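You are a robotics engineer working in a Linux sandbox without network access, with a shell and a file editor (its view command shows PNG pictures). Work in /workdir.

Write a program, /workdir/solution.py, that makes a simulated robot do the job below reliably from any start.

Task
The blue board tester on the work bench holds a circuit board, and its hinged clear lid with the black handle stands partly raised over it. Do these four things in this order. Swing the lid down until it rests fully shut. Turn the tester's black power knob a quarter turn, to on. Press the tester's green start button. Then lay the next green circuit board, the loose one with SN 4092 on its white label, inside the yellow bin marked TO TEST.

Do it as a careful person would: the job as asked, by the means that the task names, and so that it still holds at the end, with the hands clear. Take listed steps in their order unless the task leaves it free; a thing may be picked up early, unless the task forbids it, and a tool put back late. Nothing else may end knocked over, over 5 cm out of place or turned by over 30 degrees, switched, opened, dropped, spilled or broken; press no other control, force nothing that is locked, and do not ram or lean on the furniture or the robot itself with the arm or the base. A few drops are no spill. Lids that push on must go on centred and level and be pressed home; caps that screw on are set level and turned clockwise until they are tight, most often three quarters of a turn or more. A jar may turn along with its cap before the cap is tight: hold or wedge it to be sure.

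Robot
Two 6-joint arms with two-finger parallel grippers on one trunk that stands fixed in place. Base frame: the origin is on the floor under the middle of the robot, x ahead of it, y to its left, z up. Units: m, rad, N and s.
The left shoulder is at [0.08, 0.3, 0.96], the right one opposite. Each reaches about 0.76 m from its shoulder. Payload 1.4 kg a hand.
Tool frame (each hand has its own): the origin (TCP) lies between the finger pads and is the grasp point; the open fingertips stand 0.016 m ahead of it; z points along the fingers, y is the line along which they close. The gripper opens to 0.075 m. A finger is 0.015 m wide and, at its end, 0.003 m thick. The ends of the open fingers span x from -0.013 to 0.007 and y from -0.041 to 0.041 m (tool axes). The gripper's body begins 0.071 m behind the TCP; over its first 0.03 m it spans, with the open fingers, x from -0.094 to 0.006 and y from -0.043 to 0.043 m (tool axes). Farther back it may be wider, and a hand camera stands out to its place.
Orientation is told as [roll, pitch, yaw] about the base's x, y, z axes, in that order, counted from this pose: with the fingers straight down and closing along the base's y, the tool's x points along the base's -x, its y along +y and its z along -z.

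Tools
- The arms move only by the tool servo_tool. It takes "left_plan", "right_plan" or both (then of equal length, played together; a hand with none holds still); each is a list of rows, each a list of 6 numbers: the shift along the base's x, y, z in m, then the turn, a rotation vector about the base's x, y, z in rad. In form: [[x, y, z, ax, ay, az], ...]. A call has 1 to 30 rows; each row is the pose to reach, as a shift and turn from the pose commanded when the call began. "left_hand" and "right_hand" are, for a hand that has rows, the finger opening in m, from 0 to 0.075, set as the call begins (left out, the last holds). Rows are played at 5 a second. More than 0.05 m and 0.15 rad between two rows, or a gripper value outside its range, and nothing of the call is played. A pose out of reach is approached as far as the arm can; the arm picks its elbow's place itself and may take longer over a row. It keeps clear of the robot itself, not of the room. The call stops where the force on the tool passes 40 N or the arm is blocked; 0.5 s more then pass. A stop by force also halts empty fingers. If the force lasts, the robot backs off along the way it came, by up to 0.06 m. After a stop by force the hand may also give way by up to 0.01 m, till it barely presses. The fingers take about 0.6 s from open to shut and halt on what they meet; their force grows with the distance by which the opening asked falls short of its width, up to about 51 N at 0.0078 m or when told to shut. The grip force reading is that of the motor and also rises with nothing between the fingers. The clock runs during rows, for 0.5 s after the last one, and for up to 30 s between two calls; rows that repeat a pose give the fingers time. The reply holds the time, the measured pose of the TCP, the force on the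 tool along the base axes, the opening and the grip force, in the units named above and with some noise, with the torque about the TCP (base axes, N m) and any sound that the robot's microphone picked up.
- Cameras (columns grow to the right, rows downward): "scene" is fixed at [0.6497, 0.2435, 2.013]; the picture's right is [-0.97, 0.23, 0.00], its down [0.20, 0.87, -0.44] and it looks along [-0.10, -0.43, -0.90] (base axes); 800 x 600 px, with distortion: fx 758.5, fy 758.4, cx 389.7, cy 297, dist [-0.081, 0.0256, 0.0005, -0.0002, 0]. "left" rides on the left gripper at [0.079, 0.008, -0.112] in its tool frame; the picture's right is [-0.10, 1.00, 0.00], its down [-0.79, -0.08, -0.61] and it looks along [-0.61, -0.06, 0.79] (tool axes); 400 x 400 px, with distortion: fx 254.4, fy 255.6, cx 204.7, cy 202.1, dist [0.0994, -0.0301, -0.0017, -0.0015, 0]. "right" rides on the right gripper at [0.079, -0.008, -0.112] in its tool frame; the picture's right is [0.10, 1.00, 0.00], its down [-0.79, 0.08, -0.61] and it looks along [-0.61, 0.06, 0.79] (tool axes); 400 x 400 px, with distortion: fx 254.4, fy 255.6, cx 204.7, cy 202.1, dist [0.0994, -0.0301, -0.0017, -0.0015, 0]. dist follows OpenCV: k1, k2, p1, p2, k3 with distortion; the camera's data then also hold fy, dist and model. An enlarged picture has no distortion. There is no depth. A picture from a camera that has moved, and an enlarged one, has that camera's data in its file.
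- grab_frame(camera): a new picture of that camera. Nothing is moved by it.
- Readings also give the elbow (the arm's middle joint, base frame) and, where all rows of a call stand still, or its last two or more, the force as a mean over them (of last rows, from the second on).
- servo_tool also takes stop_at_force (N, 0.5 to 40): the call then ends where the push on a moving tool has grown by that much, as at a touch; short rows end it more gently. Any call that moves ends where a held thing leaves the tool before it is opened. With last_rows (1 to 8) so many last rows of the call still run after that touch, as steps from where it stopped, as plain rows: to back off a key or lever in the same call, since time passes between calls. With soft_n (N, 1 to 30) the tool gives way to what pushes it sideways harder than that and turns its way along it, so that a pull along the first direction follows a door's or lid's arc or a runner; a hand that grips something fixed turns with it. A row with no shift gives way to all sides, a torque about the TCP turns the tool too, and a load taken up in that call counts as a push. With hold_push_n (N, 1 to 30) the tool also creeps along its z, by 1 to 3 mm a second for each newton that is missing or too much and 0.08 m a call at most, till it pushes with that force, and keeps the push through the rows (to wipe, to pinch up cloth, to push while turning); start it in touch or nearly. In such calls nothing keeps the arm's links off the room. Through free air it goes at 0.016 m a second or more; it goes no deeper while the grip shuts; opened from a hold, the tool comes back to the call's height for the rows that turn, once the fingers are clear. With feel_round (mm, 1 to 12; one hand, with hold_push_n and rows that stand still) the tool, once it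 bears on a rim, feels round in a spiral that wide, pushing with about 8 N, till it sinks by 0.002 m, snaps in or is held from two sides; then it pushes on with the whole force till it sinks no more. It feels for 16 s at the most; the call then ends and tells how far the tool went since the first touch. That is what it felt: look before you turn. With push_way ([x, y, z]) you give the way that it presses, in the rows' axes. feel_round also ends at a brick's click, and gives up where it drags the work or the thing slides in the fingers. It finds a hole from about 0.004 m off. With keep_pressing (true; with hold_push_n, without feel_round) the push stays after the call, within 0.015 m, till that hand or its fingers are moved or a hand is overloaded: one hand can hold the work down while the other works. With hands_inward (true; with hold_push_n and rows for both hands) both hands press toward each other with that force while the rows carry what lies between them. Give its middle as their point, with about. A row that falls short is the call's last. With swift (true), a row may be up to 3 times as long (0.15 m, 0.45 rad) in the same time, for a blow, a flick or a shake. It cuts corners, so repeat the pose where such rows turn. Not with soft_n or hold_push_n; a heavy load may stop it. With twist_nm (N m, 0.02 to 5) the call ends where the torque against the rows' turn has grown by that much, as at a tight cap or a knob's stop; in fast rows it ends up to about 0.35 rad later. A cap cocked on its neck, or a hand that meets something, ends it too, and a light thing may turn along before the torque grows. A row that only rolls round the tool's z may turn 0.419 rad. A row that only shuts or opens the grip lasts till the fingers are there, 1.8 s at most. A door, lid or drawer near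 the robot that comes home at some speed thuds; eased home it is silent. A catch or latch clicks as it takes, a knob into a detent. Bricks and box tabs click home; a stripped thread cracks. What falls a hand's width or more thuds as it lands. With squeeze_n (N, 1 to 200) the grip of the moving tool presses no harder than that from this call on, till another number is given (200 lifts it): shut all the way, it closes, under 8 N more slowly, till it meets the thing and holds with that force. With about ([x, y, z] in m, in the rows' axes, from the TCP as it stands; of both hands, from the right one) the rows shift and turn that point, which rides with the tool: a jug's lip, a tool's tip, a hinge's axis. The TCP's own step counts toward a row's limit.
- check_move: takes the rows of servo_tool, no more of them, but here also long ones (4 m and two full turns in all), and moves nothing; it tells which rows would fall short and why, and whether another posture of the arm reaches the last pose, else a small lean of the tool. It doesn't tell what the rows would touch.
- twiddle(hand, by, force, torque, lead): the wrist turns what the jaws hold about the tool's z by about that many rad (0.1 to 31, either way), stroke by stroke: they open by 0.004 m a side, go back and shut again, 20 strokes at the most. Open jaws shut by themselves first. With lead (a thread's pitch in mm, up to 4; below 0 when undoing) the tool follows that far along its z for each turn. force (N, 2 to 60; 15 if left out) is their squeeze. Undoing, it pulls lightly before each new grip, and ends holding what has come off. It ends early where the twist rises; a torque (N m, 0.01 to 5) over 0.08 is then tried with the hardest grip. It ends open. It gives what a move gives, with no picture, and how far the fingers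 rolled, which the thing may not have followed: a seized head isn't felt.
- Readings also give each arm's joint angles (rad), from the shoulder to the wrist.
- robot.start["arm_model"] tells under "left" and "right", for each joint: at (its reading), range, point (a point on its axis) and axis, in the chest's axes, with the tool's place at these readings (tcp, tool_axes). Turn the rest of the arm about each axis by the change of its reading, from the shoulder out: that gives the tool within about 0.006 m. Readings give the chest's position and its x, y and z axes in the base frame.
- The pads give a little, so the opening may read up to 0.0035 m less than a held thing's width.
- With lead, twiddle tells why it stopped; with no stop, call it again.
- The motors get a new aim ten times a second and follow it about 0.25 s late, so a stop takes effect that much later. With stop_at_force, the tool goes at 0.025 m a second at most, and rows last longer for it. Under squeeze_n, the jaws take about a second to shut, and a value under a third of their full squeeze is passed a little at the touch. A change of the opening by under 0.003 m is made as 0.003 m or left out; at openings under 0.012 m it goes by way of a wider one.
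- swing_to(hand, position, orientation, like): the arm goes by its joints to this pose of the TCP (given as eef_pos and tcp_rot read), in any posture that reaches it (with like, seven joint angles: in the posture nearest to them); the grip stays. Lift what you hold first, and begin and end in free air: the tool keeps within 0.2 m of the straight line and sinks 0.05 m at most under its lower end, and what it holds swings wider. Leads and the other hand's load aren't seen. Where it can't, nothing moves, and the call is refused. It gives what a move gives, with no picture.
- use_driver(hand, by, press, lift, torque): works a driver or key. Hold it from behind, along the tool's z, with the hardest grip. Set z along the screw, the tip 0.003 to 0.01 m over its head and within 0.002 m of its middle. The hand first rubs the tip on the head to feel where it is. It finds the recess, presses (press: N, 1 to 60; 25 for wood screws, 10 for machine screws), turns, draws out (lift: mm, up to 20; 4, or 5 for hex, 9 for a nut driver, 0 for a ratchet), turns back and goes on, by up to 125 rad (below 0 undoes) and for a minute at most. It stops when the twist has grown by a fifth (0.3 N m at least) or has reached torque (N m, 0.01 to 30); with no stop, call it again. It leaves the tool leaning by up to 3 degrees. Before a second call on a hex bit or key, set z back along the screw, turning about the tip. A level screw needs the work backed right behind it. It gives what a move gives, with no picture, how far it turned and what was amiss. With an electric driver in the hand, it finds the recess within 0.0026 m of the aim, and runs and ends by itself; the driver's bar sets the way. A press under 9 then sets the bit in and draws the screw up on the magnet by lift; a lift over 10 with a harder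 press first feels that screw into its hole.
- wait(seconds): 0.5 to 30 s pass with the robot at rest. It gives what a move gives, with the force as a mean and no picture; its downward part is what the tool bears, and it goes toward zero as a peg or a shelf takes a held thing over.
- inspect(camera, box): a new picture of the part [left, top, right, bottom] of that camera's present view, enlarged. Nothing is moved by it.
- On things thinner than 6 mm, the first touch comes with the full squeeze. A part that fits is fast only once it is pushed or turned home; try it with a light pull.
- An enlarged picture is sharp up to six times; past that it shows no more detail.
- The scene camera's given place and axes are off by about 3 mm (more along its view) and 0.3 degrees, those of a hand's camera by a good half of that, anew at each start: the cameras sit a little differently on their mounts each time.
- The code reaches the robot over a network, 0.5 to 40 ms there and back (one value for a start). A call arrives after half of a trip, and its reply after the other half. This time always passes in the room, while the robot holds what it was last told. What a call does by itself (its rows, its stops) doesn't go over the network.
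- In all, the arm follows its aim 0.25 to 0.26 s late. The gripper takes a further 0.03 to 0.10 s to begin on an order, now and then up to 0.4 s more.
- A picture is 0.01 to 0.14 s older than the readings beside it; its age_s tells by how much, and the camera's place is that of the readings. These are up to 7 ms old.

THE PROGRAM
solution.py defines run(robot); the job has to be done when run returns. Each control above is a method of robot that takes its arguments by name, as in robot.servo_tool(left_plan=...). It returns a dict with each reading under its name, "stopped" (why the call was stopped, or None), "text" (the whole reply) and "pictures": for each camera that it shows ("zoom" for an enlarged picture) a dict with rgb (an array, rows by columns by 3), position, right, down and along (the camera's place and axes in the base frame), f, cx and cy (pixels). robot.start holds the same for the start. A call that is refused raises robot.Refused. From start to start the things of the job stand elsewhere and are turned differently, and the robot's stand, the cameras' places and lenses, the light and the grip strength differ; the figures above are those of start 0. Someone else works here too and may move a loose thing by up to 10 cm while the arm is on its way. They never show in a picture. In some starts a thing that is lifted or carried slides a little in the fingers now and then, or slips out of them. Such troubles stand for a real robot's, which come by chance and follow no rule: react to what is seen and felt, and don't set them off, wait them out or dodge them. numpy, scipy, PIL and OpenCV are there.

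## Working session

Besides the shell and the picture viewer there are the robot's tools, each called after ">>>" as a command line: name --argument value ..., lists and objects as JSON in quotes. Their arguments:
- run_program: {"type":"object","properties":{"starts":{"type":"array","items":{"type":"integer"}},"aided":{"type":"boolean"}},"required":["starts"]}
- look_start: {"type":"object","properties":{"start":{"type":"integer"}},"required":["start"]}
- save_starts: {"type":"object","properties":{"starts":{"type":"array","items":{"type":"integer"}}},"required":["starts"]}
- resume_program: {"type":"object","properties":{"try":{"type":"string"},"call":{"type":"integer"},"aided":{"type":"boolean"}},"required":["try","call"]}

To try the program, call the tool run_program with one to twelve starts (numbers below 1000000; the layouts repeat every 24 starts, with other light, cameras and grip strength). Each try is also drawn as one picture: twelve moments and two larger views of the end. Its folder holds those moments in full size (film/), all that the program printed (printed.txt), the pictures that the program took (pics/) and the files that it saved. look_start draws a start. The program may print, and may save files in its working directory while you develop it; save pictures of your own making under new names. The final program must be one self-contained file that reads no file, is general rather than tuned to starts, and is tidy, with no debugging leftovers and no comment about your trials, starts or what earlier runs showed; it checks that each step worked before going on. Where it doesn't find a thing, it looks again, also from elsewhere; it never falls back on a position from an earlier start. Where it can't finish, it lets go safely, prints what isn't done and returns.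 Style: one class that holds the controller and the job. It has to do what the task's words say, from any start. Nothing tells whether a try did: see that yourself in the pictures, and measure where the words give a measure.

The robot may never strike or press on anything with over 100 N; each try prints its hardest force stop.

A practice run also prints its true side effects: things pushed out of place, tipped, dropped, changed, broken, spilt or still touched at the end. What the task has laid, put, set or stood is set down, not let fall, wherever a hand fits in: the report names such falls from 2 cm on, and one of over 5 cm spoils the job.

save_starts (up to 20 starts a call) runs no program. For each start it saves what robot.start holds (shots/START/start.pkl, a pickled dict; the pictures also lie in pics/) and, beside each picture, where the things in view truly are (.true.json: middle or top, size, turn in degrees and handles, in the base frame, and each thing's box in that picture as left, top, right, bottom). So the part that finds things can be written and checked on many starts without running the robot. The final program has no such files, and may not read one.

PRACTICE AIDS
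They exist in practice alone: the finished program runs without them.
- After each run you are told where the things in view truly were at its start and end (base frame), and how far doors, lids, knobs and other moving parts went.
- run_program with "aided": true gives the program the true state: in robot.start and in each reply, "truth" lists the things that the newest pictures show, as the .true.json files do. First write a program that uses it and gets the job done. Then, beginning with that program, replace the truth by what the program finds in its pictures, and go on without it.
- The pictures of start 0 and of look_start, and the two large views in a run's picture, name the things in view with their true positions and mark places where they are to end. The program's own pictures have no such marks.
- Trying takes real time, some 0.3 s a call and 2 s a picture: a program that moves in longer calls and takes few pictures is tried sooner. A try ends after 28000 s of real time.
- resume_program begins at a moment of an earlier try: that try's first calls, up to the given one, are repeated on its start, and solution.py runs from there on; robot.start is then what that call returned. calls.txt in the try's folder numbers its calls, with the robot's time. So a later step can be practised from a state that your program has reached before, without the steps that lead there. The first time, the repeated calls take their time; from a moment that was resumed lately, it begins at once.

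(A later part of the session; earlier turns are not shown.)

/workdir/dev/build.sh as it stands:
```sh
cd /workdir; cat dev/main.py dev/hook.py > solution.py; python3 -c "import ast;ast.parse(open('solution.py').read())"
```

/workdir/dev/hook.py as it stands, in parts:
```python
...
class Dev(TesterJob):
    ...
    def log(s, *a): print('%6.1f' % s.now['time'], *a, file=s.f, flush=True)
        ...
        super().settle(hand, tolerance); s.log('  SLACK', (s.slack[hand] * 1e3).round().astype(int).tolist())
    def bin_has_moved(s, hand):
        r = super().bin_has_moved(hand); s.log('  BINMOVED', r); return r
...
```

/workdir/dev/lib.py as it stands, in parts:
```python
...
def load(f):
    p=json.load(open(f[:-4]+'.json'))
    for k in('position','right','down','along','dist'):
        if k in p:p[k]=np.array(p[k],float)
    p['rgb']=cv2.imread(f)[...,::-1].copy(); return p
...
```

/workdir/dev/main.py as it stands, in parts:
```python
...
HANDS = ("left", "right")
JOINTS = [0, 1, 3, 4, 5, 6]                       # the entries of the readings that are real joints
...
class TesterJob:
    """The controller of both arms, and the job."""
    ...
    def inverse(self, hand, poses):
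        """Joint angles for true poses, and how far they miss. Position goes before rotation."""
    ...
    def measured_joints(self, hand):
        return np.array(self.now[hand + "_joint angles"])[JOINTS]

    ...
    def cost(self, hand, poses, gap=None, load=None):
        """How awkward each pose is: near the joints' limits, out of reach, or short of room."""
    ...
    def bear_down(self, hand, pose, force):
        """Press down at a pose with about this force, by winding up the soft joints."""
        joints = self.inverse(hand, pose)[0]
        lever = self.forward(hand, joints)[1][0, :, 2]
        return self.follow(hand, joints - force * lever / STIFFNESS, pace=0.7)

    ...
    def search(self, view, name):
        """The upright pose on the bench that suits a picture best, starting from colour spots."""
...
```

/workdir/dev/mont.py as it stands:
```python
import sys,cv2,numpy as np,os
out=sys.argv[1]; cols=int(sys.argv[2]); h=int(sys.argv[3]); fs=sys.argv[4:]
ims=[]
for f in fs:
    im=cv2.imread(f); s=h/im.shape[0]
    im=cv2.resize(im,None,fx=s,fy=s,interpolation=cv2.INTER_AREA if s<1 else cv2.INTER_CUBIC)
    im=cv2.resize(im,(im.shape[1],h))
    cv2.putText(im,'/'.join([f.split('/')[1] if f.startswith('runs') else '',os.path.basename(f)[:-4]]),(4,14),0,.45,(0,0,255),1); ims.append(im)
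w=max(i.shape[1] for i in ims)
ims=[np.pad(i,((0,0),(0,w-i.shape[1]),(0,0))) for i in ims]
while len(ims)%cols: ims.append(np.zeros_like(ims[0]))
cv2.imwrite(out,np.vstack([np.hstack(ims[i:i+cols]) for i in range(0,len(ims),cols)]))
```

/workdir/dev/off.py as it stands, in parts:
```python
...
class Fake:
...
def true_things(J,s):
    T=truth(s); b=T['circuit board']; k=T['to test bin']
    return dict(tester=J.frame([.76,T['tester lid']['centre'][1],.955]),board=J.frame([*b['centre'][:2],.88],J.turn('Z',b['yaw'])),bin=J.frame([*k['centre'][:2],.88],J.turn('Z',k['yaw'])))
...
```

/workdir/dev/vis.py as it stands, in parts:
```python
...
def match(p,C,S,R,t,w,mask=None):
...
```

```bash
cd /workdir; R=runs/035_start292304; grep -n "" $R/log.txt | sed -n 88,150p | cut -c1-230
```

```text
88: 147.5   ERROR True [  8.1  -9.2 -12.4] [-4.6  0.4  1.8]
89: 150.1 r line/close_in n 7 p [512.0 120.3 915.3] err [ 0.1 -0.1 -0.7] r0.5 F [0 1 2] gap 56.8    
90: 150.1   SLACK [[-5, -15, -14, 0, -7, -6], [5, 18, 0, 10, 3, 7]]
91: 151.8 r line/close_in n 6 p [512.1 118.4 896.7] err [ 0.2 -2.0 -5.3] r0.7 F [1 2 2] gap 56.8    
92: 154.5 r grip/close_in n 6 p [512.4 118.2 896.5] err [ 0.5 -2.2 -5.5] r0.9 F [0 0 0] gap 38.0    
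93: 157.8 r line/pick_up n 18 p [511.8 121.4 952.4] err [-0.4  0.1  0.2] r0.1 F [-4 -6 -2] gap 10.0  stopped in row 11 (right hand): the held thing left the tool; the commanded pose is now the measured one  
94: 162.6 r transit/park n 21 p [ 539.9 -262.6 1051.5] err [325.6 221.2  32.4] r47.3 F [5 1 2] gap 0.0    
95: 167.3 r transit/park n 21 p [ 212.8 -483.5 1022.0] err [-1.5  0.3  2.9] r0.3 F [ 1 -1  1] gap 0.0    
96: 168.0   FIT 25 bin None seen 1.00 m 0.95 d [-1.5  0.4 -3.5] [-0.0  0.0  0.3] at [ 497.0 -138.4  878.7] 164.4
97: 168.0   FIT 26 board None seen 0.86 m 0.91 d [0.9 0.5 0.0] [-0.0 -0.0 -0.0] at [497.2 105.8 882.3] -75.0
98: 171.9 r grip/pick_up n 6 p [ 212.9 -483.0 1021.5] err [-1.4  0.8  2.4] r0.2 F [ 0  0 -1] gap 56.6    
99: 176.4 r transit/pick_up n 20 p [ 497.5 -274.2 1046.8] err [  31.1 -379.1   63.2] r29.4 F [-4 -1 -3] gap 56.6    
100: 180.9 r transit/pick_up n 20 p [465.3 104.5 981.7] err [-1.1 -0.4 -1.9] r0.2 F [-4 -5 -1] gap 56.6    
101: 180.9   FIT 27 board right seen 0.58 m 0.90 d [-0.6  0.9  0.6] [0.0 0.9 0.2] at [495.0 106.9 882.3] -74.8
102: 180.9   FIT 28 board right seen 0.58 m 0.90 d [ 0.8 -0.1  0.6] [-0.0  0.9  0.1] at [495.0 106.9 882.3] -74.8
103: 180.9   ERROR True [  8.7 -10.1 -13.0] [-4.7 -0.5  1.6]
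104: 186.2 r line/close_in n 20 p [522.7 121.6 968.2] err [ 1.4  0.2 -0.7] r0.0 F [-6 -5 -3] gap 56.6    
105: 190.0 r line/close_in n 16 p [520.0 121.6 935.0] err [-1.3  0.2  1.1] r0.2 F [5 6 2] gap 56.6    
106: 190.0   FIT 29 board right seen 0.47 m 0.00 d [-0.0 -0.0 -0.0] [ 0.0  0.0 -0.0] at [497.2 105.8 882.2] -75.0
107: 190.0   FIT 30 board right seen 0.27 m 0.93 d [-5.2 -0.7 -0.2] [-0.8  0.8  1.1] at [519.8  35.2 883.2] -76.1
108: 190.0   ERROR False [  8.7 -10.1 -13.0] [-4.7 -0.5  1.6]
109: 192.3 r grip/pick_up n 6 p [519.4 122.5 935.7] err [-1.3  0.2  1.2] r0.2 F [6 6 1] gap 56.6    
110: 198.6 r line/pick_up n 29 p [ 520.8  120.5 1008.2] err [-0.1 -0.5  4.6] r0.5 F [5 4 1] gap 56.6    
111: 204.4 r transit/park n 26 p [ 581.5 -132.6 1028.2] err [367.2 351.2   9.1] r53.5 F [6 2 4] gap 56.6    
112: 210.1 r transit/park n 26 p [ 214.0 -482.8 1022.6] err [-0.3  1.0  3.5] r0.5 F [2 0 0] gap 56.6    
113: 210.8   FIT 31 bin None seen 1.00 m 0.95 d [-1.1 -0.0 -3.5] [-0.1  0.0  0.1] at [ 497.1 -138.4  878.7] 164.4
114: 210.8   FIT 32 board None seen 0.86 m 0.93 d [ 0.9  0.3 -0.1] [-0.0 -0.0 -0.6] at [517.7  35.0 882.1] -74.0
115: 214.2 r grip/pick_up n 6 p [ 213.6 -483.1 1022.5] err [-0.7  0.7  3.4] r0.5 F [ 3 -1  2] gap 56.6    
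116: 218.6 r transit/pick_up n 19 p [ 475.9 -307.2 1038.4] err [ -10.3 -343.0   56.6] r29.9 F [-4 -1 -4] gap 56.6    
117: 222.9 r transit/pick_up n 19 p [483.7  35.2 978.7] err [-2.5 -0.6 -3.1] r0.5 F [-2 -4 -2] gap 56.6    
118: 222.9   FIT 33 board right seen 0.65 m 0.91 d [-0.1  0.5 -1.2] [-0.6  0.2  0.1] at [517.1  34.6 880.9] -73.9
119: 222.9   FIT 34 board right seen 0.65 m 0.91 d [ 0.8  0.7 -1.2] [-0.6  0.2  1.6] at [517.1  34.6 880.9] -73.9
120: 222.9   ERROR True [  8.2  -9.7 -11.2] [-4.0  0.1  1.8]
121: 225.9 r line/close_in n 9 p [541.9  51.7 965.8] err [ 0.7 -0.0 -1.2] r0.2 F [-7 -5 -3] gap 56.6    
122: 227.8 r line/close_in n 7 p [540.2  52.2 931.7] err [-1.0  0.5 -0.3] r0.6 F [6 6 0] gap 56.6    
123: 227.8   FIT 35 board right seen 0.53 m 0.91 d [ 0.9 -1.1 -0.2] [ 0.3 -0.4 -0.0] at [518.9  34.2 881.7] -74.0
124: 227.8   FIT 36 board right seen 0.53 m 0.91 d [-0.6 -0.8 -0.3] [ 0.3 -0.4 -0.8] at [518.9  34.2 881.7] -74.0
125: 227.8   ERROR True [  7.3  -8.6 -10.9] [-4.3  0.6  1.8]
126: 230.3 r line/close_in n 6 p [541.6  52.1 919.3] err [0.4 0.4 3.3] r0.1 F [4 5 1] gap 56.6    
127: 231.8 r settle/settle n 5 p [540.8  51.4 915.5] err [-0.4 -0.3 -0.5] r0.0 F [4 4 1] gap 56.6    
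128: 231.8   SLACK [[-5, -15, -14, -11, -7, -6], [5, 18, 10, 10, 3, 7]]
129: 234.1 r line/close_in n 8 p [541.6  49.8 898.3] err [ 0.4 -1.9 -3.7] r0.3 F [4 5 2] gap 56.6    
130: 236.8 r grip/close_in n 6 p [541.5  49.8 896.3] err [ 0.3 -1.9 -5.7] r0.3 F [0 0 1] gap 38.0    
131: 239.7 r line/pick_up n 12 p [540.1  53.1 979.4] err [-1.1  1.4 -2.6] r0.6 F [-6 -5 -2] gap 38.0    
132: 239.7   FIT 37 board right seen 0.64 m 0.93 d [-3.8  0.7 -3.0] [ 0.5 -0.7  0.3] at [29.5 -8.6 -8.0] -90.9
133: 244.3 r transit/put_down n 19 p [ 507.2 -116.9  974.2] err [-3.9 -2.2 -7.0] r1.3 F [-1  1  0] gap 38.0    
134: 244.3   BINMOVED False
135: 244.3   FIT 38 board right seen 0.64 m 0.84 d [ 1.8 -0.6 -1.2] [-0.0 -0.3  0.0] at [31.4 -9.2 -9.1] -90.8
136: 244.3   FIT 39 bin right seen 0.34 m 1.00 d [ 1.6 -4.2 -7.0] [-3.4 -0.4  0.1] at [ 499.3 -148.0  876.6] 164.5
137: 244.3   ERROR True [ 5.7 -4.8 -3.7] [-0.9  0.9  1.8]
138: 246.5 r transit/put_down n 6 p [ 510.3 -111.7  974.5] err [-0.7  0.7 -2.1] r0.5 F [-4 -2 -2] gap 38.0    
139: 246.5   SLACK [[-5, -15, -15, -11, -7, -4], [5, 13, 10, 9, 9, 7]]
140: 249.6 r line/put_down n 13 p [ 513.2 -110.0  901.7] err [ 2.2  2.4 10.1] r1.4 F [ 4 -1  6] gap 38.0    
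141: 252.0 r grip/let_go n 6 p [ 513.1 -110.4  903.2] err [ 2.1  2.0 11.6] r1.5 F [0 0 0] gap 49.0    
142: 254.4 r line/lift n 9 p [ 511.9 -112.1  985.9] err [ 0.9  0.3 -0.7] r0.3 F [-2  0 -2] gap 49.0    
143: 258.5 r transit/park n 18 p [ 419.0 -379.2 1011.8] err [204.8 104.6  -7.3] r64.5 F [4 0 2] gap 49.0    
144: 262.7 r transit/park n 18 p [ 210.7 -482.4 1019.1] err [-3.5  1.4 -0.0] r0.4 F [ 3 -2  4] gap 49.0    
145: 263.4   FIT 40 bin None seen 1.00 m 0.93 d [-1.9  0.0 -3.2] [-0.0  0.0 -0.0] at [ 499.4 -135.0  879.0] 164.4
146: 263.4   FIT 41 board None seen 0.86 m 0.91 d [ 1.4  0.6 -1.8] [ 0.0 -0.0  0.2] at [ 516.4 -138.7  884.4] -15.8
```

```bash
cd /workdir; python3 - <<'E'
import glob,re,numpy as np
rows=[]
for f in sorted(glob.glob('runs/0[23]*_start*/log.txt')):
    L=open(f).read().split('\n'); last=''
    seen=set()
    for i,l in enumerate(L):
        m=re.match(r'\s*[\d.]+ ([lr]) (\w+)/(\w+)',l)
        if m: last=m.group(1),m.group(3)
        m=re.search(r'ERROR True \[([^\]]*)\] \[([^\]]*)\]',l)
        if m and last and last[1]=='stand_by' and last[0] not in seen:
            seen.add(last[0]); rows.append([float(x) for x in (m.group(1)+' '+m.group(2)).split()])
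r=np.array(rows); print(len(r)); print(r.mean(0).round(1), r.std(0).round(1)); print(r.min(0), r.max(0))
E
grep -l "40 N\|blocked" runs/0[1-3]*_start*/log.txt | head -20; cd dev; cat > p8.py <<'E'
from off import *
import sys
for s in (3,0,2,11,20,19,23,1,5):
  for ex in (-.022,-.011,0,.015):
    J=TesterJob(Fake(s)); J.things=true_things(J,s); J.lid_angle=35; out=f'{s:2d} {J.things["tester"][1,3]:.2f} ex {ex*1e3:4.0f}'
    for hand in HANDS: J.error[hand][:3,3]=ex,0,-.004
    for nm,f in(('lid',J.lid_paths),('knob',J.knob_paths),('btn',J.button_paths)):
        best=[]
        for h in HANDS:
            p,pen=f(h); c=J.cost(h,p).max(1)+pen; best.append((c.min(),h,c.argmin(),p[c.argmin()]))
        best.sort(key=lambda b:b[0])
        for c,h,i,p in best[:2 if nm=='btn' else 1]:
            q,miss=J.inverse(h,p)
            out+=f' | {nm} {h[0]} {c:.1f} '+(f'{20+5*i} elb {q[:,2].round(2)}' if nm=='btn' else f'elb {q[:,2].min():.2f} miss {miss.max()*1e3:.0f}')
        J.lid_angle=0
    print(out)
E
python3 p8.py | sed 's/  */ /g'
```

```text
78
[-3.5 -0.5  3.4 -0.1 -0.3  0.1] [5.1 4.5 8.7 1.8 1.8 1.1]
[-16.4  -9.9 -17.4  -4.2  -3.6  -2.5] [ 7.2 13.3 22.5  5.2  4.4  2.6]
runs/010_start11/log.txt
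runs/035_start272108/log.txt
 3 -0.25 ex -22 | lid r 1.4 elb 0.54 miss 0 | knob r 5.0 elb 0.47 miss 0 | btn r 2.7 55 elb [0.7 1.1 1.1] | btn l 43.4 60 elb [0.3 0.3 0.3]
 3 -0.25 ex -11 | lid r 1.0 elb 0.62 miss 0 | knob r 4.1 elb 0.69 miss 0 | btn r 2.7 55 elb [0.9 1.2 1.2] | btn l 38.8 60 elb [0.3 0.3 0.3]
 3 -0.25 ex 0 | lid r 0.9 elb 0.64 miss 0 | knob r 3.8 elb 0.84 miss 0 | btn r 2.1 50 elb [0.7 1.1 1.1] | btn l 34.5 60 elb [0.3 0.3 0.3]
 3 -0.25 ex 15 | lid r 0.7 elb 0.68 miss 0 | knob r 3.1 elb 0.74 miss 0 | btn r 1.6 50 elb [0.8 1.2 1.2] | btn l 29.2 60 elb [0.3 0.3 0.3]
 0 -0.20 ex -22 | lid r 2.3 elb 0.51 miss 0 | knob r 5.9 elb 0.35 miss 0 | btn r 2.3 60 elb [0.9 1.2 1.2] | btn l 29.2 60 elb [0.3 0.3 0.3]
 0 -0.20 ex -11 | lid r 1.3 elb 0.66 miss 0 | knob r 4.4 elb 0.64 miss 0 | btn r 2.2 55 elb [0.7 1.1 1.1] | btn l 25.3 60 elb [0.3 0.3 0.3]
 0 -0.20 ex 0 | lid r 1.1 elb 0.72 miss 0 | knob r 3.8 elb 0.63 miss 0 | btn r 2.0 55 elb [0.8 1.2 1.2] | btn l 21.7 60 elb [0.3 0.3 0.3]
 0 -0.20 ex 15 | lid r 0.7 elb 0.58 miss 0 | knob r 3.2 elb 0.63 miss 0 | btn r 1.9 55 elb [1.0 1.3 1.3] | btn l 17.0 60 elb [0.3 0.3 0.3]
 2 -0.15 ex -22 | lid r 4.9 elb 0.48 miss 0 | knob r 6.6 elb 0.35 miss 0 | btn r 7.7 55 elb [0.3 0.8 0.9] | btn l 18.3 60 elb [0.3 0.3 0.3]
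 2 -0.15 ex -11 | lid r 1.8 elb 0.47 miss 0 | knob r 4.6 elb 0.60 miss 0 | btn r 4.5 55 elb [0.3 0.9 1.0] | btn l 14.7 60 elb [0.3 0.4 0.5]
 2 -0.15 ex 0 | lid r 1.2 elb 0.57 miss 0 | knob r 4.1 elb 0.58 miss 0 | btn r 2.9 55 elb [0.6 1.0 1.1] | btn l 11.4 60 elb [0.3 0.7 0.7]
 2 -0.15 ex 15 | lid r 1.0 elb 0.66 miss 0 | knob r 3.8 elb 0.58 miss 0 | btn r 2.9 55 elb [0.8 1.1 1.2] | btn l 7.0 60 elb [0.3 0.8 0.9]
11 -0.10 ex -22 | lid r 10.8 elb 0.35 miss 2 | knob r 9.1 elb 0.35 miss 2 | btn r 6.5 60 elb [0.3 0.8 0.9] | btn l 9.5 60 elb [0.3 0.7 0.8]
11 -0.10 ex -11 | lid r 3.6 elb 0.35 miss 0 | knob r 5.7 elb 0.38 miss 0 | btn r 3.5 60 elb [0.5 1.0 1.0] | btn l 6.2 60 elb [0.3 0.9 0.9]
11 -0.10 ex 0 | lid r 2.0 elb 0.42 miss 0 | knob r 5.5 elb 0.65 miss 0 | btn r 3.3 60 elb [0.7 1.1 1.1] | btn l 3.4 60 elb [0.5 1.0 1.0]
11 -0.10 ex 15 | lid r 1.3 elb 0.62 miss 0 | knob r 4.9 elb 0.52 miss 0 | btn l 2.5 60 elb [0.7 1.1 1.1] | btn r 3.2 60 elb [0.8 1.2 1.2]
20 -0.10 ex -22 | lid r 10.8 elb 0.35 miss 2 | knob r 9.1 elb 0.35 miss 2 | btn r 6.5 60 elb [0.3 0.8 0.9] | btn l 9.5 60 elb [0.3 0.7 0.8]
20 -0.10 ex -11 | lid r 3.5 elb 0.35 miss 0 | knob r 5.7 elb 0.38 miss 0 | btn r 3.5 60 elb [0.5 1.0 1.0] | btn l 6.1 60 elb [0.3 0.9 0.9]
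20 -0.10 ex 0 | lid r 2.0 elb 0.43 miss 0 | knob r 5.5 elb 0.65 miss 0 | btn r 2.7 60 elb [0.7 1.1 1.1] | btn l 3.4 60 elb [0.5 1.0 1.0]
20 -0.10 ex 15 | lid r 1.3 elb 0.62 miss 0 | knob r 4.9 elb 0.52 miss 0 | btn r 2.3 60 elb [0.8 1.2 1.2] | btn l 2.5 60 elb [0.7 1.1 1.1]
19 -0.10 ex -22 | lid r 10.9 elb 0.35 miss 2 | knob r 9.2 elb 0.35 miss 2 | btn r 6.5 60 elb [0.3 0.8 0.9] | btn l 9.6 60 elb [0.3 0.7 0.8]
19 -0.10 ex -11 | lid r 3.7 elb 0.35 miss 0 | knob r 5.7 elb 0.37 miss 0 | btn r 3.5 60 elb [0.5 1.0 1.0] | btn l 6.2 60 elb [0.3 0.9 0.9]
19 -0.10 ex 0 | lid r 2.1 elb 0.42 miss 0 | knob r 5.5 elb 0.65 miss 0 | btn r 2.7 60 elb [0.7 1.1 1.1] | btn l 3.4 60 elb [0.5 1.0 1.0]
19 -0.10 ex 15 | lid r 1.3 elb 0.62 miss 0 | knob r 4.9 elb 0.51 miss 0 | btn r 2.3 60 elb [0.8 1.2 1.2] | btn l 2.5 60 elb [0.7 1.1 1.1]
23 -0.10 ex -22 | lid r 10.8 elb 0.35 miss 2 | knob r 9.1 elb 0.35 miss 2 | btn r 6.5 60 elb [0.3 0.8 0.9] | btn l 9.5 60 elb [0.3 0.7 0.8]
23 -0.10 ex -11 | lid r 3.4 elb 0.35 miss 0 | knob r 5.7 elb 0.38 miss 0 | btn r 3.5 60 elb [0.5 1.0 1.0] | btn l 6.1 60 elb [0.3 0.9 0.9]
23 -0.10 ex 0 | lid r 2.0 elb 0.43 miss 0 | knob r 5.5 elb 0.65 miss 0 | btn r 2.7 60 elb [0.7 1.1 1.1] | btn l 3.4 60 elb [0.5 1.0 1.0]
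23 -0.10 ex 15 | lid r 1.3 elb 0.62 miss 0 | knob r 4.9 elb 0.52 miss 0 | btn r 2.3 60 elb [0.8 1.2 1.2] | btn l 2.5 60 elb [0.7 1.1 1.1]
 1 0.15 ex -22 | lid l 5.2 elb 0.46 miss 0 | knob l 12.4 elb 0.35 miss 5 | btn l 1.9 55 elb [0.9 1.2 1.2] | btn r 80.8 60 elb [0.3 0.3 0.3]
 1 0.15 ex -11 | lid l 1.8 elb 0.47 miss 0 | knob l 8.9 elb 0.35 miss 2 | btn l 1.9 55 elb [1.0 1.3 1.3] | btn r 73.1 60 elb [0.3 0.3 0.3]
 1 0.15 ex 0 | lid l 1.4 elb 0.57 miss 0 | knob l 5.6 elb 0.35 miss 0 | btn l 1.6 50 elb [0.8 1.2 1.2] | btn r 66.2 60 elb [0.3 0.3 0.3]
 1 0.15 ex 15 | lid l 1.1 elb 0.66 miss 0 | knob l 3.7 elb 0.70 miss 0 | btn l 1.6 50 elb [1.0 1.3 1.3] | btn r 57.8 60 elb [0.3 0.3 0.3]
 5 0.15 ex -22 | lid l 5.2 elb 0.45 miss 0 | knob l 12.5 elb 0.35 miss 5 | btn l 1.9 55 elb [0.9 1.2 1.2] | btn r 81.1 60 elb [0.3 0.3 0.3]
 5 0.15 ex -11 | lid l 1.8 elb 0.46 miss 0 | knob l 9.1 elb 0.35 miss 2 | btn l 1.9 55 elb [1.0 1.3 1.3] | btn r 73.4 60 elb [0.3 0.3 0.3]
 5 0.15 ex 0 | lid l 1.4 elb 0.56 miss 0 | knob l 5.7 elb 0.35 miss 0 | btn l 1.6 50 elb [0.8 1.2 1.2] | btn r 66.4 60 elb [0.3 0.3 0.3]
 5 0.15 ex 15 | lid l 1.1 elb 0.66 miss 0 | knob l 3.7 elb 0.69 miss 0 | btn l 1.6 50 elb [1.0 1.3 1.3] | btn r 58.0 60 elb [0.3 0.3 0.3]
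```

```bash
cd /workdir; for f in runs/0[23]*_start*/log.txt; do grep -h "bear_down" $f | sed -E "s#^ *[0-9.]+ #$(basename $(dirname $f)) #; s/bear_down.press_start//; s/gap 0.0//; s/p \[[^]]*\]//; s/  +/ /g" | cut -c1-90; done | awk '{printf "%s%s", $0, (NR%2?"   ||   ":"\n")}'
```

```text
021_start11209 l n 10 err [21.5 -3.0 48.4] r8.9 F [-1 0 11] click (0.0, 90.0, 0.004, [0.47   ||   021_start12322 l n 8 err [22.3 -3.1 49.5] r8.7 F [-1 1 8] click (-0.0, 89.7, 0.004, [0.379
023_start10 l n 9 err [23.9 -3.2 47.5] r9.0 F [-3 0 8] click (0.0, 90.0, 0.004, [0.379, 0.   ||   023_start11209 l n 9 err [23.7 -2.0 48.5] r9.1 F [-1 0 10] click (-0.0, 89.9, 0.004, [0.47
023_start12322 l n 9 err [23.8 -0.9 48.9] r8.6 F [ 0 0 11] click (0.0, 89.5, 0.004, [0.379   ||   023_start2 r n 9 err [20.3 9.1 55.2] r9.3 F [ 0 0 11] click (0.0, 90.0, 0.004, [0.464, 0.1
023_start2203 r n 9 err [20.8 11.5 58.1] r9.8 F [-3 -1 6] click (-0.0, 90.0, 0.004, [0.374   ||   023_start4 l n 8 err [22.5 -2.7 47.4] r8.9 F [ 1 -1 9] click (0.0, 89.9, 0.004, [0.472, 0.
023_start6 l n 9 err [22.0 -3.7 48.6] r8.8 F [1 1 9] click (0.0, 90.0, 0.004, [0.445, 0.29   ||   023_start6647 r n 9 err [22.5 10.9 60.0] r10.6 F [0 0 7] gap 0.3 click (-0.0, 90.0, 0.004,
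023_start8864 r n 8 err [24.1 4.5 50.7] r9.4 F [-3 1 7] click (0.0, 90.0, 0.004, [0.482, 0   ||   024_start109753 l n 9 err [23.4 -2.1 50.0] r9.4 F [-4 1 6] click 
024_start120970 l n 9 err [23.3 -2.4 48.6] r9.1 F [ 5 -1 11] click    ||   024_start132187 r n 9 err [23.3 12.6 61.2] r10.9 F [-2 -1 9] click 
024_start20017 l n 8 err [22.6 -2.0 47.4] r8.9 F [0 1 9] click    ||   024_start31234 l n 10 err [24.5 -3.2 51.1] r9.2 F [-2 0 12] click 
024_start42451 r n 9 err [21.4 12.4 60.8] r10.0 F [-5 -3 7] click    ||   024_start5532 l n 9 err [23.2 -2.7 48.9] r8.8 F [ 5 0 10] click 
024_start64885 r n 9 err [22.9 9.6 57.3] r10.2 F [-3 -1 9] gap 0.3 click    ||   024_start76102 r n 10 err [24.0 4.1 50.1] r9.4 F [-3 -1 10] click 
024_start87319 r n 9 err [21.4 7.6 54.3] r9.2 F [-2 -2 8] click    ||   024_start98536 l n 10 err [23.5 -1.6 47.5] r8.9 F [ 2 -1 12] click 
025_start143402 r n 9 err [20.0 8.2 54.9] r8.8 F [-2 -2 7] click    ||   025_start154611 r n 9 err [22.9 4.8 50.0] r9.1 F [-1 1 10] click 
025_start165821 l n 9 err [22.9 -2.5 47.6] r8.5 F [-2 0 10] click    ||   025_start177030 l n 8 err [25.8 -2.2 51.0] r10.1 F [ 2 -2 10] click 
025_start188240 r n 9 err [24.1 6.3 51.9] r9.8 F [2 0 9] click    ||   025_start199449 r n 9 err [25.3 9.3 57.0] r10.7 F [0 0 8] click 
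025_start210659 l n 9 err [ 21.7 -12.1 61.9] r10.4 F [-4 3 7] click    ||   025_start221870 r n 9 err [23.8 6.2 49.4] r9.3 F [ 0 0 10] gap 0.5 click 
025_start233079 r n 8 err [25.9 5.3 50.4] r9.5 F [-2 0 9] click    ||   025_start244289 r n 9 err [21.2 4.0 48.1] r8.3 F [ 1 0 10] click 
025_start255501 l n 9 err [22.0 4.1 49.6] r8.8 F [-3 -1 8] click    ||   025_start53668 l n 10 err [22.6 -1.3 47.5] r9.0 F [-2 0 10] click 
026_start260000 r n 9 err [21.0 5.3 50.3] r8.8 F [-4 -2 7] click    ||   026_start261009 r n 9 err [24.8 8.6 57.1] r10.2 F [ 0 1 11] click 
026_start262018 l n 9 err [24.5 -3.6 49.4] r9.2 F [ 0 1 11] click    ||   026_start263027 l n 10 err [ 20.0 -12.0 60.8] r10.0 F [-3 2 8] click 
026_start264036 l n 9 err [24.4 -2.9 51.4] r9.3 F [0 0 9] click    ||   026_start265045 r n 9 err [23.0 11.7 59.0] r10.3 F [-1 -1 8] click 
026_start266054 r n 9 err [22.6 6.4 50.7] r8.8 F [ 2 0 12] click    ||   026_start267063 r n 9 err [25.1 4.4 52.2] r9.6 F [-5 -1 10] click 
026_start268072 l n 8 err [20.8 -2.3 47.5] r8.3 F [ 2 0 10] click    ||   026_start269081 r n 9 err [20.4 3.9 47.2] r8.1 F [-1 -1 8] click 
026_start270090 l n 9 err [23.2 -1.0 49.4] r9.1 F [ 1 0 12] click    ||   026_start271099 l n 10 err [ 20.3 -12.6 62.9] r10.7 F [0 1 9] click 
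027_start269081 r n 8 err [23.0 4.3 47.9] r8.8 F [-1 0 7] gap 0.7 click    ||   027_start272108 l n 10 err [ 20.3 -12.2 61.6] r9.7 F [-8 4 7] click 
027_start273117 l n 9 err [23.4 5.3 51.1] r9.8 F [-7 -1 4] click    ||   027_start274126 r n 9 err [21.3 3.3 49.2] r8.7 F [-4 0 8] click 
027_start275135 r n 9 err [23.9 11.9 62.7] r11.1 F [-4 -1 7] click    ||   027_start276144 r n 9 err [20.9 7.7 52.2] r9.0 F [0 0 9] click 
027_start277153 l n 9 err [22.4 -2.9 48.1] r8.8 F [ 0 1 11] click    ||   027_start278162 r n 9 err [22.5 8.1 54.1] r9.5 F [-2 0 9] click 
027_start279171 r n 9 err [24.5 6.7 50.6] r9.5 F [ 2 0 10] click    ||   027_start280180 l n 8 err [24.3 -2.1 50.2] r9.2 F [-1 0 8] click 
027_start281189 l n 9 err [24.5 -1.0 50.0] r9.2 F [-2 -1 8] click    ||   027_start282198 l n 9 err [24.4 -3.4 50.5] r9.6 F [0 0 9] click 
035_start272108 l n 10 err [ 0.1 0.5 -0.3] r0.2 F [-6 4 0] click stopped in row 10 (left h   ||   035_start283211 r n 9 err [21.8 10.9 60.7] r9.8 F [-2 -1 8] click 
035_start284227 r n 9 err [22.3 9.7 61.9] r10.1 F [0 1 9] click    ||   035_start285239 r n 9 err [21.9 11.2 61.5] r10.2 F [0 0 9] gap 0.7 click 
035_start286250 r n 9 err [21.8 8.6 54.1] r9.2 F [-1 -1 9] click    ||   035_start287241 r n 9 err [24.4 9.7 57.8] r10.3 F [1 1 8] click 
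035_start288253 r n 9 err [23.2 10.1 60.2] r10.4 F [-1 -1 9] gap 0.3 click    ||   035_start289265 r n 9 err [22.3 4.6 48.7] r8.8 F [-4 -1 7] click 
035_start290280 r n 8 err [24.3 8.8 53.5] r9.7 F [-2 -1 8] click    ||   035_start291295 r n 9 err [22.6 8.1 55.5] r9.9 F [-3 -1 8] click 
035_start292304 r n 9 err [23.2 5.4 49.5] r9.4 F [-4 -1 6] click    ||   035_start293324 l n 10 err [20.3 -9.7 62.3] r10.4 F [-4 2 8] gap 0.2 click 
```

```bash
cd /workdir; cp dev/main.py dev/main_035.py; python3 - <<'E'
s=open('dev/hook.py').read()
if 'state_press' not in s:
    s=s.replace("    def bin_has_moved(s, hand):","""    def bear_down(s, hand, pose, force):
        pickle.dump(dict(args=(hand, pose, force), **{k: v for k, v in s.__dict__.items() if k not in ('robot', 'f', 'now', 'scene', 'T')}), open('state_press%d.pkl' % force, 'wb'))
        s.log('  JOINTS', np.array2string(s.measured_joints(hand), precision=2)); return super().bear_down(hand, pose, force)
    def bin_has_moved(s, hand):""")
open('dev/hook.py','w').write(s)
E
bash dev/build.sh; cat dev/resume_tail.py
```

```text
def run(robot):
    import pickle
    s0 = pickle.load(open('/workdir/shots/17/start.pkl', 'rb'))
    st = dict(s0); st.update(robot.start); st['pictures'] = robot.grab_frame(camera='scene')['pictures']; robot.start = st
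    d = Dev(robot); d.look_around(0); d.lid_angle = 0.0
    print(d.achieve(d.move_board, d.board_is_in_bin, 8))
```

>>> run_program --starts '[272108]'

```text
start 272108: the program ran to its end; ended at 269 s after 132 calls; force stops 0; side effects: none; picture: runs/036_start272108/film.png
truly, at the start (base frame, m): tester lid middle [0.812, -0.1, 1.056], turned to 35.0 degrees (shut 0.0, open 100.0); tester power switch middle [0.647, -0.19, 0.966], turned to 0.0 degrees (shut 0.0, open 90.0); green start button middle [0.645, -0.01, 0.961], slid to -0.0 (shut 0.0, open 0.004); circuit board middle [0.428, -0.017, 0.887], turned -3.0 degrees; test bin top [0.466, -0.389, 0.884], turned 33.0 degrees; to test bin middle [0.466, -0.389, 0.91], turned 33.0 degrees; passed bin middle [0.68, 0.4, 0.91], turned -180.0 degrees; circuit board middle [0.668, -0.448, 0.918], turned 179.0 degrees; yellow read button middle [0.745, 0.272, 0.914], slid to -0.0 (shut 0.0, open 0.004); rework bin middle [0.68, 0.535, 0.91], turned -180.0 degrees
truly, at the end (base frame, m): tester lid middle [0.793, -0.1, 0.998], turned to 0.0 degrees (shut 0.0, open 100.0); tester power switch middle [0.647, -0.19, 0.966], turned to 90.0 degrees (shut 0.0, open 90.0); green start button middle [0.645, -0.01, 0.961], slid to -0.0 (shut 0.0, open 0.004); circuit board middle [0.453, -0.4, 0.891], turned -56.0 degrees; test bin top [0.466, -0.389, 0.884], turned 33.0 degrees; to test bin middle [0.466, -0.389, 0.91], turned 33.0 degrees
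truly, parts that move: tester lid turns from 0 (shut) to 100 (open) degrees: 35 at the start, -0 to 35 on the way, 0 at the end; tester power switch turns from 0 (shut) to 90 (open) degrees: 0 at the start, 0 to 90 on the way, 90 at the end; green start button slides from 0 (shut) to 4 (open) mm: -0 at the start, -0 to 4 on the way, -0 at the end; yellow read button slides from 0 (shut) to 4 (open) mm: -0 at the start, -0 to -0 on the way, -0 at the end
sim 268 s real 431 s
```

```bash
cd /workdir; R=runs/036_start272108; grep -n "JOINTS" -B22 -A8 $R/log.txt | cut -c1-170; grep -n "" $R/calls.txt | sed -n 66,76p; python3 dev/summ.py $R; grep -n "stopped\|REJECT\|ERROR False" $R/log.txt | cut -c1-200
```

```text
75- 127.6   ANGLE 18 pointer 92.0 score 2.99
76- 127.6   DISPLAY 0.29 
77- 134.7 l grip/press_start n 6 p [ 211.4  484.0 1017.8] err [-3.0  0.2 -1.4] r1.0 F [1 1 0] gap 0.0    
78- 139.8 r transit/park n 23 p [ 212.4 -484.4 1000.0] err [ -2.0  -0.4 -19.2] r3.8 F [ 2 -2  1] gap 28.2    
79- 147.2 l transit/stand_by n 30 p [ 517.5   28.1 1070.5] err [ 0.4 -4.4  1.3] r0.8 F [-3  3 -2] gap 0.0    
80- 147.2   FIT 19 tester left seen 1.00 m 0.80 d [16.4  6.0 -8.3] [ 3.0 -0.1 -0.7] at [765.2 -94.6 944.5] -0.7
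81- 147.2   ERROR True [-16.3  -5.7   8.6] [-3.0  0.1  0.7]
82- 151.9 l transit/come_down n 20 p [ 611.1   -3.8 1076.0] err [-14.8   4.8  13.9] r0.5 F [-6  3 -2] gap 0.0    
83- 156.4 l transit/come_down n 20 p [ 625.2   -4.8 1065.9] err [-0.7  3.8  3.8] r0.7 F [1 0 1] gap 0.0    
84- 159.7 l line/come_down n 14 p [ 624.5  -10.8 1050.3] err [-1.6 -2.0  3.0] r0.8 F [ 3 -2  1] gap 0.0    
85- 159.7   SLACK [[-5, 0, -14, 0, -8, -6], [5, 13, 0, 10, 8, 6]]
86- 159.7   FIT 20 tester left seen 0.83 m 0.74 d [ 3.3 -1.1  2.6] [-0.3 -0.1 -0.1] at [ 753.4 -105.8  962.6] -0.2
87- 159.7   ERROR True [-19.6  -4.6   6.1] [-2.6  0.2  0.8]
88- 163.2 l line/come_down n 14 p [ 625.8   -7.8 1019.6] err [-0.3  1.0 -2.7] r0.5 F [ 4 -1  0] gap 0.0    
89- 163.2   SLACK [[-3, -2, -14, -4, -7, -6], [5, 13, 0, 10, 8, 3]]
90- 163.2   FIT 21 tester left seen 0.91 m 0.76 d [-0.6  2.2 -0.7] [0.0 0.1 0.2] at [ 749.7 -101.3  958.2] 0.1
91- 163.2   ERROR True [-18.9  -6.8   6.8] [-2.7  0.1  0.6]
92- 165.7 l line/come_down n 9 p [626.6  -9.1 989.3] err [ 0.4 -0.2 -8.0] r0.7 F [ 6 -4  1] gap 0.0    
93- 167.3 l settle/settle n 5 p [626.6  -7.4 994.1] err [ 0.4  1.5 -3.2] r0.4 F [ 2 -1 -1] gap 0.0    
94- 168.8 l settle/settle n 5 p [ 625.7   -9.9 1000.1] err [-0.5 -1.0  2.8] r0.3 F [ 0  0 -1] gap 0.0    
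95- 168.8   SLACK [[-3, -18, -1, -2, -2, -6], [5, 13, 0, 10, 8, 3]]
96- 170.5 l line/come_down n 6 p [626.5  -7.8 994.2] err [0.3 1.1 6.9] r0.3 F [ 4 -3  2] gap 0.0    
97: 170.5   JOINTS [ 0.48  0.88  0.85  0.38  1.57 -0.05]
98- 173.0 l bear_down/bear_down n 10 p [621.6  -7.8 975.8] err [ 19.1 -11.1  61.4] r9.8 F [ 0  0 10] gap 0.0 click   
99- 177.1 l press_start/achieve n 18 p [ 629.9   -9.5 1010.8] err [  3.9  -0.7 -43.4] r1.4 F [-1  0 -1] gap 0.0    
100- 181.3 l press_start/achieve n 18 p [ 626.1   -7.3 1043.6] err [  0.1   1.5 -10.6] r1.4 F [ 2 -2  0] gap 0.0    
101- 185.6 l transit/stand_by n 19 p [ 614.1   -6.6 1065.2] err [ 96.9 -39.0  -4.0] r1.8 F [ 4 -2  1] gap 0.0    
102- 189.9 l transit/stand_by n 19 p [ 516.4   33.4 1074.0] err [-0.8  1.0  4.8] r0.6 F [ 6 -2  2] gap 0.0    
103- 189.9   FIT 22 tester left seen 1.00 m 0.79 d [-2.8 -1.0 -1.3] [ 0.2  0.2 -0.2] at [ 746.7 -105.1  956.6] -0.2
104- 189.9   ERROR True [-16.2  -5.7   8.2] [-2.9 -0.1  0.8]
105- 189.9   ANGLE 23 pointer 92.0 score 2.99
66:66 139.8 s servo_tool
67:67 140.6 s swing_to
68:68 147.2 s servo_tool
69:69 147.2 s grab_frame
70:70 151.9 s servo_tool
71:71 156.4 s servo_tool
72:72 159.7 s servo_tool
73:73 159.7 s grab_frame
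74:74 163.2 s servo_tool
75:75 163.2 s grab_frame
76:76 165.7 s servo_tool
036_start272108 L35 L35 <c> L0 H-0 P2 P0 <c> <['right hand out of reachapproached as far as the arm can']> <['right hand out of reachapproached as far as the arm can']> P92 P92 <c> P92 D.29 26:.78/.93 27:.78/.93 28:.66/.06 29:.33/.74 REJECT 32:.78/.90 33:.78/.91 34:.67/.94 35:.67/.94 36:.60/.90 37:.60/.90 | tes0.99 bis0.98 teh0.74 bos0.90 bih1.00 
119: 212.6   ERROR False [-8.4  1.0  8.8] [-0.1 -0.7 -1.4]
```

```bash
cd /workdir; R=runs/036_start272108; sed -n 26,75p $R/log.txt | cut -c1-200; python3 dev/mont.py /tmp/m.png 3 420 $R/fit_11_tester.jpg $R/fit_12_tester.jpg $R/fit_13_pointer.jpg $R/fit_1[456]_tester.jpg
```

```text
  58.6   DISPLAY 0.00 
  61.8 r grip/turn_knob n 6 p [ 486.8 -177.6 1066.7] err [-3.5  0.4 -2.7] r0.8 F [ 1 -1  0] gap 28.1    
  65.3 r transit/come_down n 14 p [ 628.4 -196.0 1051.9] err [-0.1 -2.4  0.8] r0.2 F [-4 -1 -1] gap 28.1    
  67.2 r line/come_down n 7 p [ 628.4 -192.6 1032.8] err [-0.1  1.0 -3.3] r0.6 F [7 2 3] gap 28.1    
  67.2   SLACK [[-5, -22, -14, -18, -8, -6], [2, 13, 21, 10, 8, 2]]
  67.2   FIT 10 tester right seen 0.51 m 0.87 d [ 0.2 -1.2  0.3] [ 0.3 -0.1 -0.4] at [ 751.1 -105.7  960.1] -0.5
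  67.2   ERROR True [-15.2  -0.5   9.7] [-0.2 -1.0 -0.9]
  69.3 r line/come_down n 7 p [ 629.3 -193.9 1012.8] err [ 0.8 -0.3  1.8] r0.3 F [6 2 2] gap 28.1    
  69.3   SLACK [[-4, -21, -14, -17, -8, -6], [2, 13, 24, 10, 8, 2]]
  69.3   FIT 11 tester right seen 0.60 m 0.86 d [ 0.7 -2.8  0.3] [ 0.0  0.1 -0.2] at [ 751.0 -107.0  959.4] -0.2
  69.3   ERROR True [-15.8   2.3   9.5] [-0.2 -1.0 -0.8]
  71.2 r line/come_down n 6 p [ 627.3 -193.2  998.4] err [-1.3  0.4  2.3] r0.3 F [5 1 2] gap 28.1    
  71.2   SLACK [[-5, -21, -14, -13, -8, -6], [2, 13, 16, 10, 8, 2]]
  73.1 r line/come_down n 7 p [ 627.6 -194.0  982.4] err [-1.0 -0.4 -3.7] r0.2 F [1 1 3] gap 28.1    
  75.4 r grip/turn_knob n 6 p [ 628.1 -196.1  982.5] err [-0.5 -2.5 -3.6] r0.3 F [0 0 3] gap 19.6    
  77.3 r grip/turn_knob n 6 p [ 628.2 -196.2  982.4] err [-0.4 -2.6 -3.7] r0.3 F [-1  0  2] gap 27.8    
  79.5 r line/lift n 8 p [ 628.7 -192.9 1036.1] err [0.1 0.7 0.0] r0.3 F [-7 -2 -2] gap 27.6    
  82.4 r transit/stand_by n 12 p [ 490.0 -178.7 1072.1] err [-0.5 -1.0  2.9] r0.6 F [3 1 2] gap 27.6    
  82.4   FIT 12 tester right seen 1.00 m 0.89 d [-0.9  4.4 -0.4] [-0.3 -0.0  0.6] at [748.5 -97.3 958.4] 0.6
  82.4   ERROR True [-15.0  -2.1   9.9] [ 0.1 -1.0 -1.4]
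  82.4   ANGLE 13 pointer 0.0 score 2.97
  82.4   DISPLAY 0.00 
  84.9 r grip/turn_knob n 6 p [ 490.7 -183.0 1072.4] err [-0.6 -0.9  2.8] r0.6 F [3 0 1] gap 27.6    
  88.1 r transit/come_down n 13 p [ 629.2 -194.8 1054.0] err [ 0.8 -1.0  0.2] r0.4 F [-8 -2 -3] gap 27.6    
  90.0 r line/come_down n 7 p [ 628.9 -192.9 1039.8] err [0.5 0.9 1.0] r0.4 F [7 2 2] gap 27.6    
  90.0   SLACK [[-5, -22, -14, -13, -8, -6], [2, 13, 19, 10, 8, 2]]
  90.0   FIT 14 tester right seen 0.52 m 0.91 d [ 0.5 -4.3  0.4] [ 0.4  0.1 -0.5] at [ 751.3 -108.7  960.0] -0.6
  90.0   ERROR True [-15.5   2.1   9.4] [-0.2 -1.1 -0.8]
  92.2 r line/come_down n 7 p [ 627.3 -193.3 1013.9] err [-1.1  0.5  0.1] r0.1 F [6 1 2] gap 27.6    
  92.2   SLACK [[-7, -15, -14, -6, -8, -6], [2, 13, 8, 10, 8, 0]]
  92.2   FIT 15 tester right seen 0.60 m 0.85 d [0.0 0.1 0.2] [-0.0  0.0 -0.0] at [ 750.2 -103.8  959.4] -0.1
  92.2   ERROR True [-15.5   2.0   9.2] [-0.2 -1.1 -0.8]
  94.1 r line/come_down n 6 p [ 627.6 -194.4  999.9] err [-0.9 -0.6  1.1] r0.2 F [2 0 1] gap 27.6    
  94.1   SLACK [[-7, -15, -14, -4, -8, -7], [2, 13, 1, 10, 8, 0]]
  95.8 r line/come_down n 6 p [ 628.8 -193.5  988.9] err [0.3 0.3 0.1] r0.3 F [0 1 1] gap 27.6    
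  98.7 r grip/turn_knob n 6 p [ 628.5 -191.9  984.5] err [ 0.0  1.9 -4.3] r0.6 F [-4  0  0] gap 9.0    
 102.8 r turn_knob/achieve n 18 p [ 629.1 -192.7  987.6] err [-1.9 -0.6 -3.8] r38.7 F [-5  0 -3] gap 12.7    
 107.5 r turn_knob/achieve n 18 p [ 628.2 -195.2  990.0] err [-2.8 -3.1 -1.4] r2.1 F [7 1 2] gap 15.8    
 109.2 r turn_knob/achieve n 6 p [ 627.7 -195.6  989.9] err [-3.4 -3.5 -1.3] r1.9 F [8 2 2] gap 16.1    
 110.9 r turn_knob/achieve n 6 p [ 626.8 -194.7  989.6] err [-4.5 -2.7 -1.2] r1.8 F [ 2 -1  2] gap 16.1    
 112.6 r turn_knob/achieve n 6 p [ 625.9 -193.0  989.5] err [-5.5 -1.0 -1.0] r1.7 F [9 1 4] gap 16.2 click   
 114.4 r grip/turn_knob n 6 p [ 629.9 -194.1  991.9] err [-1.5 -2.1  1.4] r1.2 F [0 0 0] gap 28.2   ['right hand out of reach, approached as far as the arm can'] 
 116.9 r line/lift n 29 p [ 629.7 -190.8 1015.5] err [ -1.6   1.2 -25.0] r3.4 F [1 0 0] gap 28.2   ['right hand out of reach, approached as far as the arm can'] 
 122.2 r transit/stand_by n 24 p [ 610.1 -176.7 1039.5] err [119.6   1.1 -29.7] r80.6 F [ 3 -1  0] gap 28.2    
 127.6 r transit/stand_by n 24 p [ 488.7 -176.5 1050.6] err [ -1.8   1.3 -18.6] r3.2 F [3 0 1] gap 28.2    
 127.6   FIT 16 tester right seen 1.00 m 0.86 d [ 0.7  3.7 -1.5] [-0.4 -0.2  0.4] at [750.6 -98.9 958.0] 0.4
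 127.6   ERROR True [-16.2  -1.7  10.7] [ 0.2 -0.9 -1.3]
 127.6   ANGLE 17 pointer 92.0 score 2.99
 127.6   DISPLAY 0.29 
 127.6   ANGLE 18 pointer 92.0 score 2.99
```

```bash
cd /workdir; python3 dev/summ.py runs/02[4-7]_start* runs/035_start* | grep -E "P-?[0-9] P-?[0-9] |P[0-9] <c> P[0-7][0-9] |P[0-9] P[1-7][0-9]|reach" | cut -c1-200; grep -h "grip/turn_knob" runs/02[4-7]_start*/log.txt runs/035*/log.txt | grep -v "gap 2[78]" | sed -E 's/.*err (\[[^]]*\]).*gap ([0-9.]+).*/\2/' | sort -n | tr '\n' ' '
```

```text
024_start53668 L84 L84 L84 L84 L84 | tes0.97 bis1.00 Trouble: the lid is out of reach. / Trouble: the lid is out of reach. / Trouble: the lid is out of reach. / Trouble: the lid is out of reach. / Not
026_start269081 L35 L34 <c> L0 H-0 P2 <c> P92 P92 <c> P92 D.31 21:.85/.81 22:.85/.85 23:.83/.01 24:.78/.93 REJECT | tes0.97 bis1.00 teh0.74 bos0.93 Trouble: the board can't be reached where it lies. /
8.7 8.8 8.8 8.8 8.9 8.9 8.9 8.9 8.9 8.9 8.9 8.9 8.9 9.0 9.0 9.0 9.0 9.0 9.0 9.0 9.0 9.0 9.0 9.0 9.0 9.0 9.0 9.0 9.0 9.0 9.0 9.0 9.0 9.0 9.0 9.0 9.0 9.0 9.0 9.0 9.0 9.0 9.0 9.0 9.1 9.1 9.1 9.1 9.1 9.1 9.2 9.2 9.2 9.2 9.2 9.3 9.3 9.3 9.5 
```

```bash
cd /workdir; grep -n "114.4\|116.9\|112.6\|168.8\|170.5\|173.0" runs/036_start272108/calls.txt; cat > solution.py <<'E'
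def run(robot):
    print(robot.start['text'])
E
```

```text
57:57 112.6 s servo_tool
58:58 114.4 s servo_tool
59:59 116.9 s servo_tool
78:78 168.8 s servo_tool
79:79 170.5 s servo_tool
80:80 173.0 s servo_tool
```

>>> resume_program --try "036_start272108" --call 58

```text
start 272108: the program ran to its end; ended at 114 s after 0 calls; force stops 0; side effects: tester power is still touched; picture: runs/037_start272108/film.png
truly, at the start (base frame, m): tester lid middle [0.812, -0.1, 1.056], turned to 35.0 degrees (shut 0.0, open 100.0); tester power switch middle [0.647, -0.19, 0.966], turned to 0.0 degrees (shut 0.0, open 90.0); green start button middle [0.645, -0.01, 0.961], slid to -0.0 (shut 0.0, open 0.004); circuit board middle [0.428, -0.017, 0.887], turned -3.0 degrees; test bin top [0.466, -0.389, 0.884], turned 33.0 degrees; to test bin middle [0.466, -0.389, 0.91], turned 33.0 degrees; passed bin middle [0.68, 0.4, 0.91], turned -180.0 degrees; circuit board middle [0.668, -0.448, 0.918], turned 179.0 degrees; yellow read button middle [0.745, 0.272, 0.914], slid to -0.0 (shut 0.0, open 0.004); rework bin middle [0.68, 0.535, 0.91], turned -180.0 degrees
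truly, at the end (base frame, m): tester lid middle [0.793, -0.1, 0.998], turned to 0.0 degrees (shut 0.0, open 100.0); tester power switch middle [0.647, -0.19, 0.966], turned to 90.0 degrees (shut 0.0, open 90.0); green start button middle [0.645, -0.01, 0.961], slid to -0.0 (shut 0.0, open 0.004); circuit board middle [0.428, -0.017, 0.887], turned -3.0 degrees; test bin top [0.466, -0.389, 0.884], turned 33.0 degrees; circuit board middle [0.79, -0.1, 0.968], turned 180.0 degrees; circuit board middle [0.668, -0.448, 0.918], turned 179.0 degrees; to test bin middle [0.466, -0.389, 0.91], turned 33.0 degrees; circuit board middle [0.741, -0.448, 0.918], turned -179.0 degrees; circuit board middle [0.889, -0.448, 0.918], turned 180.0 degrees; circuit board middle [0.668, -0.56, 0.918], turned 180.0 degrees; circuit board middle [0.741, -0.56, 0.918], turned 180.0 degrees; circuit board middle [0.815, -0.56, 0.918], turned 180.0 degrees; board tester cord middle [0.98, 0.072, 0.895]
truly, parts that move: tester lid turns from 0 (shut) to 100 (open) degrees: 35 at the start, -0 to 35 on the way, 0 at the end; tester power switch turns from 0 (shut) to 90 (open) degrees: 0 at the start, 0 to 90 on the way, 90 at the end; green start button slides from 0 (shut) to 4 (open) mm: -0 at the start, -0 to -0 on the way, -0 at the end; yellow read button slides from 0 (shut) to 4 (open) mm: -0 at the start, -0 to -0 on the way, -0 at the end
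time: 114.4
left_eef_pos: [0.2111, 0.4842, 1.0178]
left_tcp_rot: [0.003, -0.263, 0.889]
left_contact_force: [0.4, 0.4, -0.1]
left_mean force: [0.72, 0.37, 0.45]
left_torque: [0.01, 0.04, 0.03]
left_finger_gap: 0.075
left_finger_force: 0.1
left_joint angles: [-0.881, -0.194, 0.0, 1.836, 1.234, 1.576, 0.007]
left_elbow: [0.0399, 0.2759, 1.2188]
right_eef_pos: [0.6452, -0.1959, 0.9827]
right_tcp_rot: [0.59, -0.103, -1.573]
right_contact_force: [0.4, -0.2, 0.7]
right_mean force: [-0.18, 0.06, 0.03]
right_torque: [0.01, -0.01, -0.02]
right_finger_gap: 0.0282
right_finger_force: 0.1
right_joint angles: [0.15, 0.799, 0.0, 0.843, 0.923, 1.74, 1.641]
right_elbow: [0.267, -0.269, 1.1439]
right hand out of reach, approached as far as the arm can: row 1 (row 1: the arm can't take that pose from this posture; short by 0.0 m and 0.052 rad)
right joints allow a turn about the tool's z of: [0.349, -0.524]
chest position: [0.0001, -0.0001, 0.9601]
chest axes: [[1.0, 0.0, 0.0], [0.0, 1.0, 0.0], [0.0, 0.0, 1.0]]
```

```bash
cd /workdir; cat > solution.py <<'E'
import numpy as np, pickle
def show(r):
    print('   ', [l for l in r['text'].split('\n') if not l.startswith(('left','chest','time'))])
def run(robot):
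    s0 = pickle.load(open('/workdir/shots/20/start.pkl', 'rb'))
    print(np.round(s0['arm_model']['right']['range'], 3).tolist())
    show(robot.start)
    for rows in ([[0,0,0,0,0,0]], [[0,0,0,0,0,.05]], [[0,0,0,0,0,-.05]], [[0,0,0,0,.05,0]], [[0,0,0,0,-.05,0]], [[0,0,0,.05,0,0]], [[0,0,0,-.05,0,0]], [[0,0,.01,0,0,0]], [[0,0,.03,0,0,0]], [[0,0,.05,0,0,0]], [[.01,0,0,0,0,0]]):
        r = robot.check_move(right_plan=rows); print(rows, r['text'][:300])
E
ls shots | tr '\n' ' '
```

```text
0 1 10 11 12 13 14 15 16 17 18 19 2 20 21 22 23 3 4 5 5532 6 7 8 9 
```

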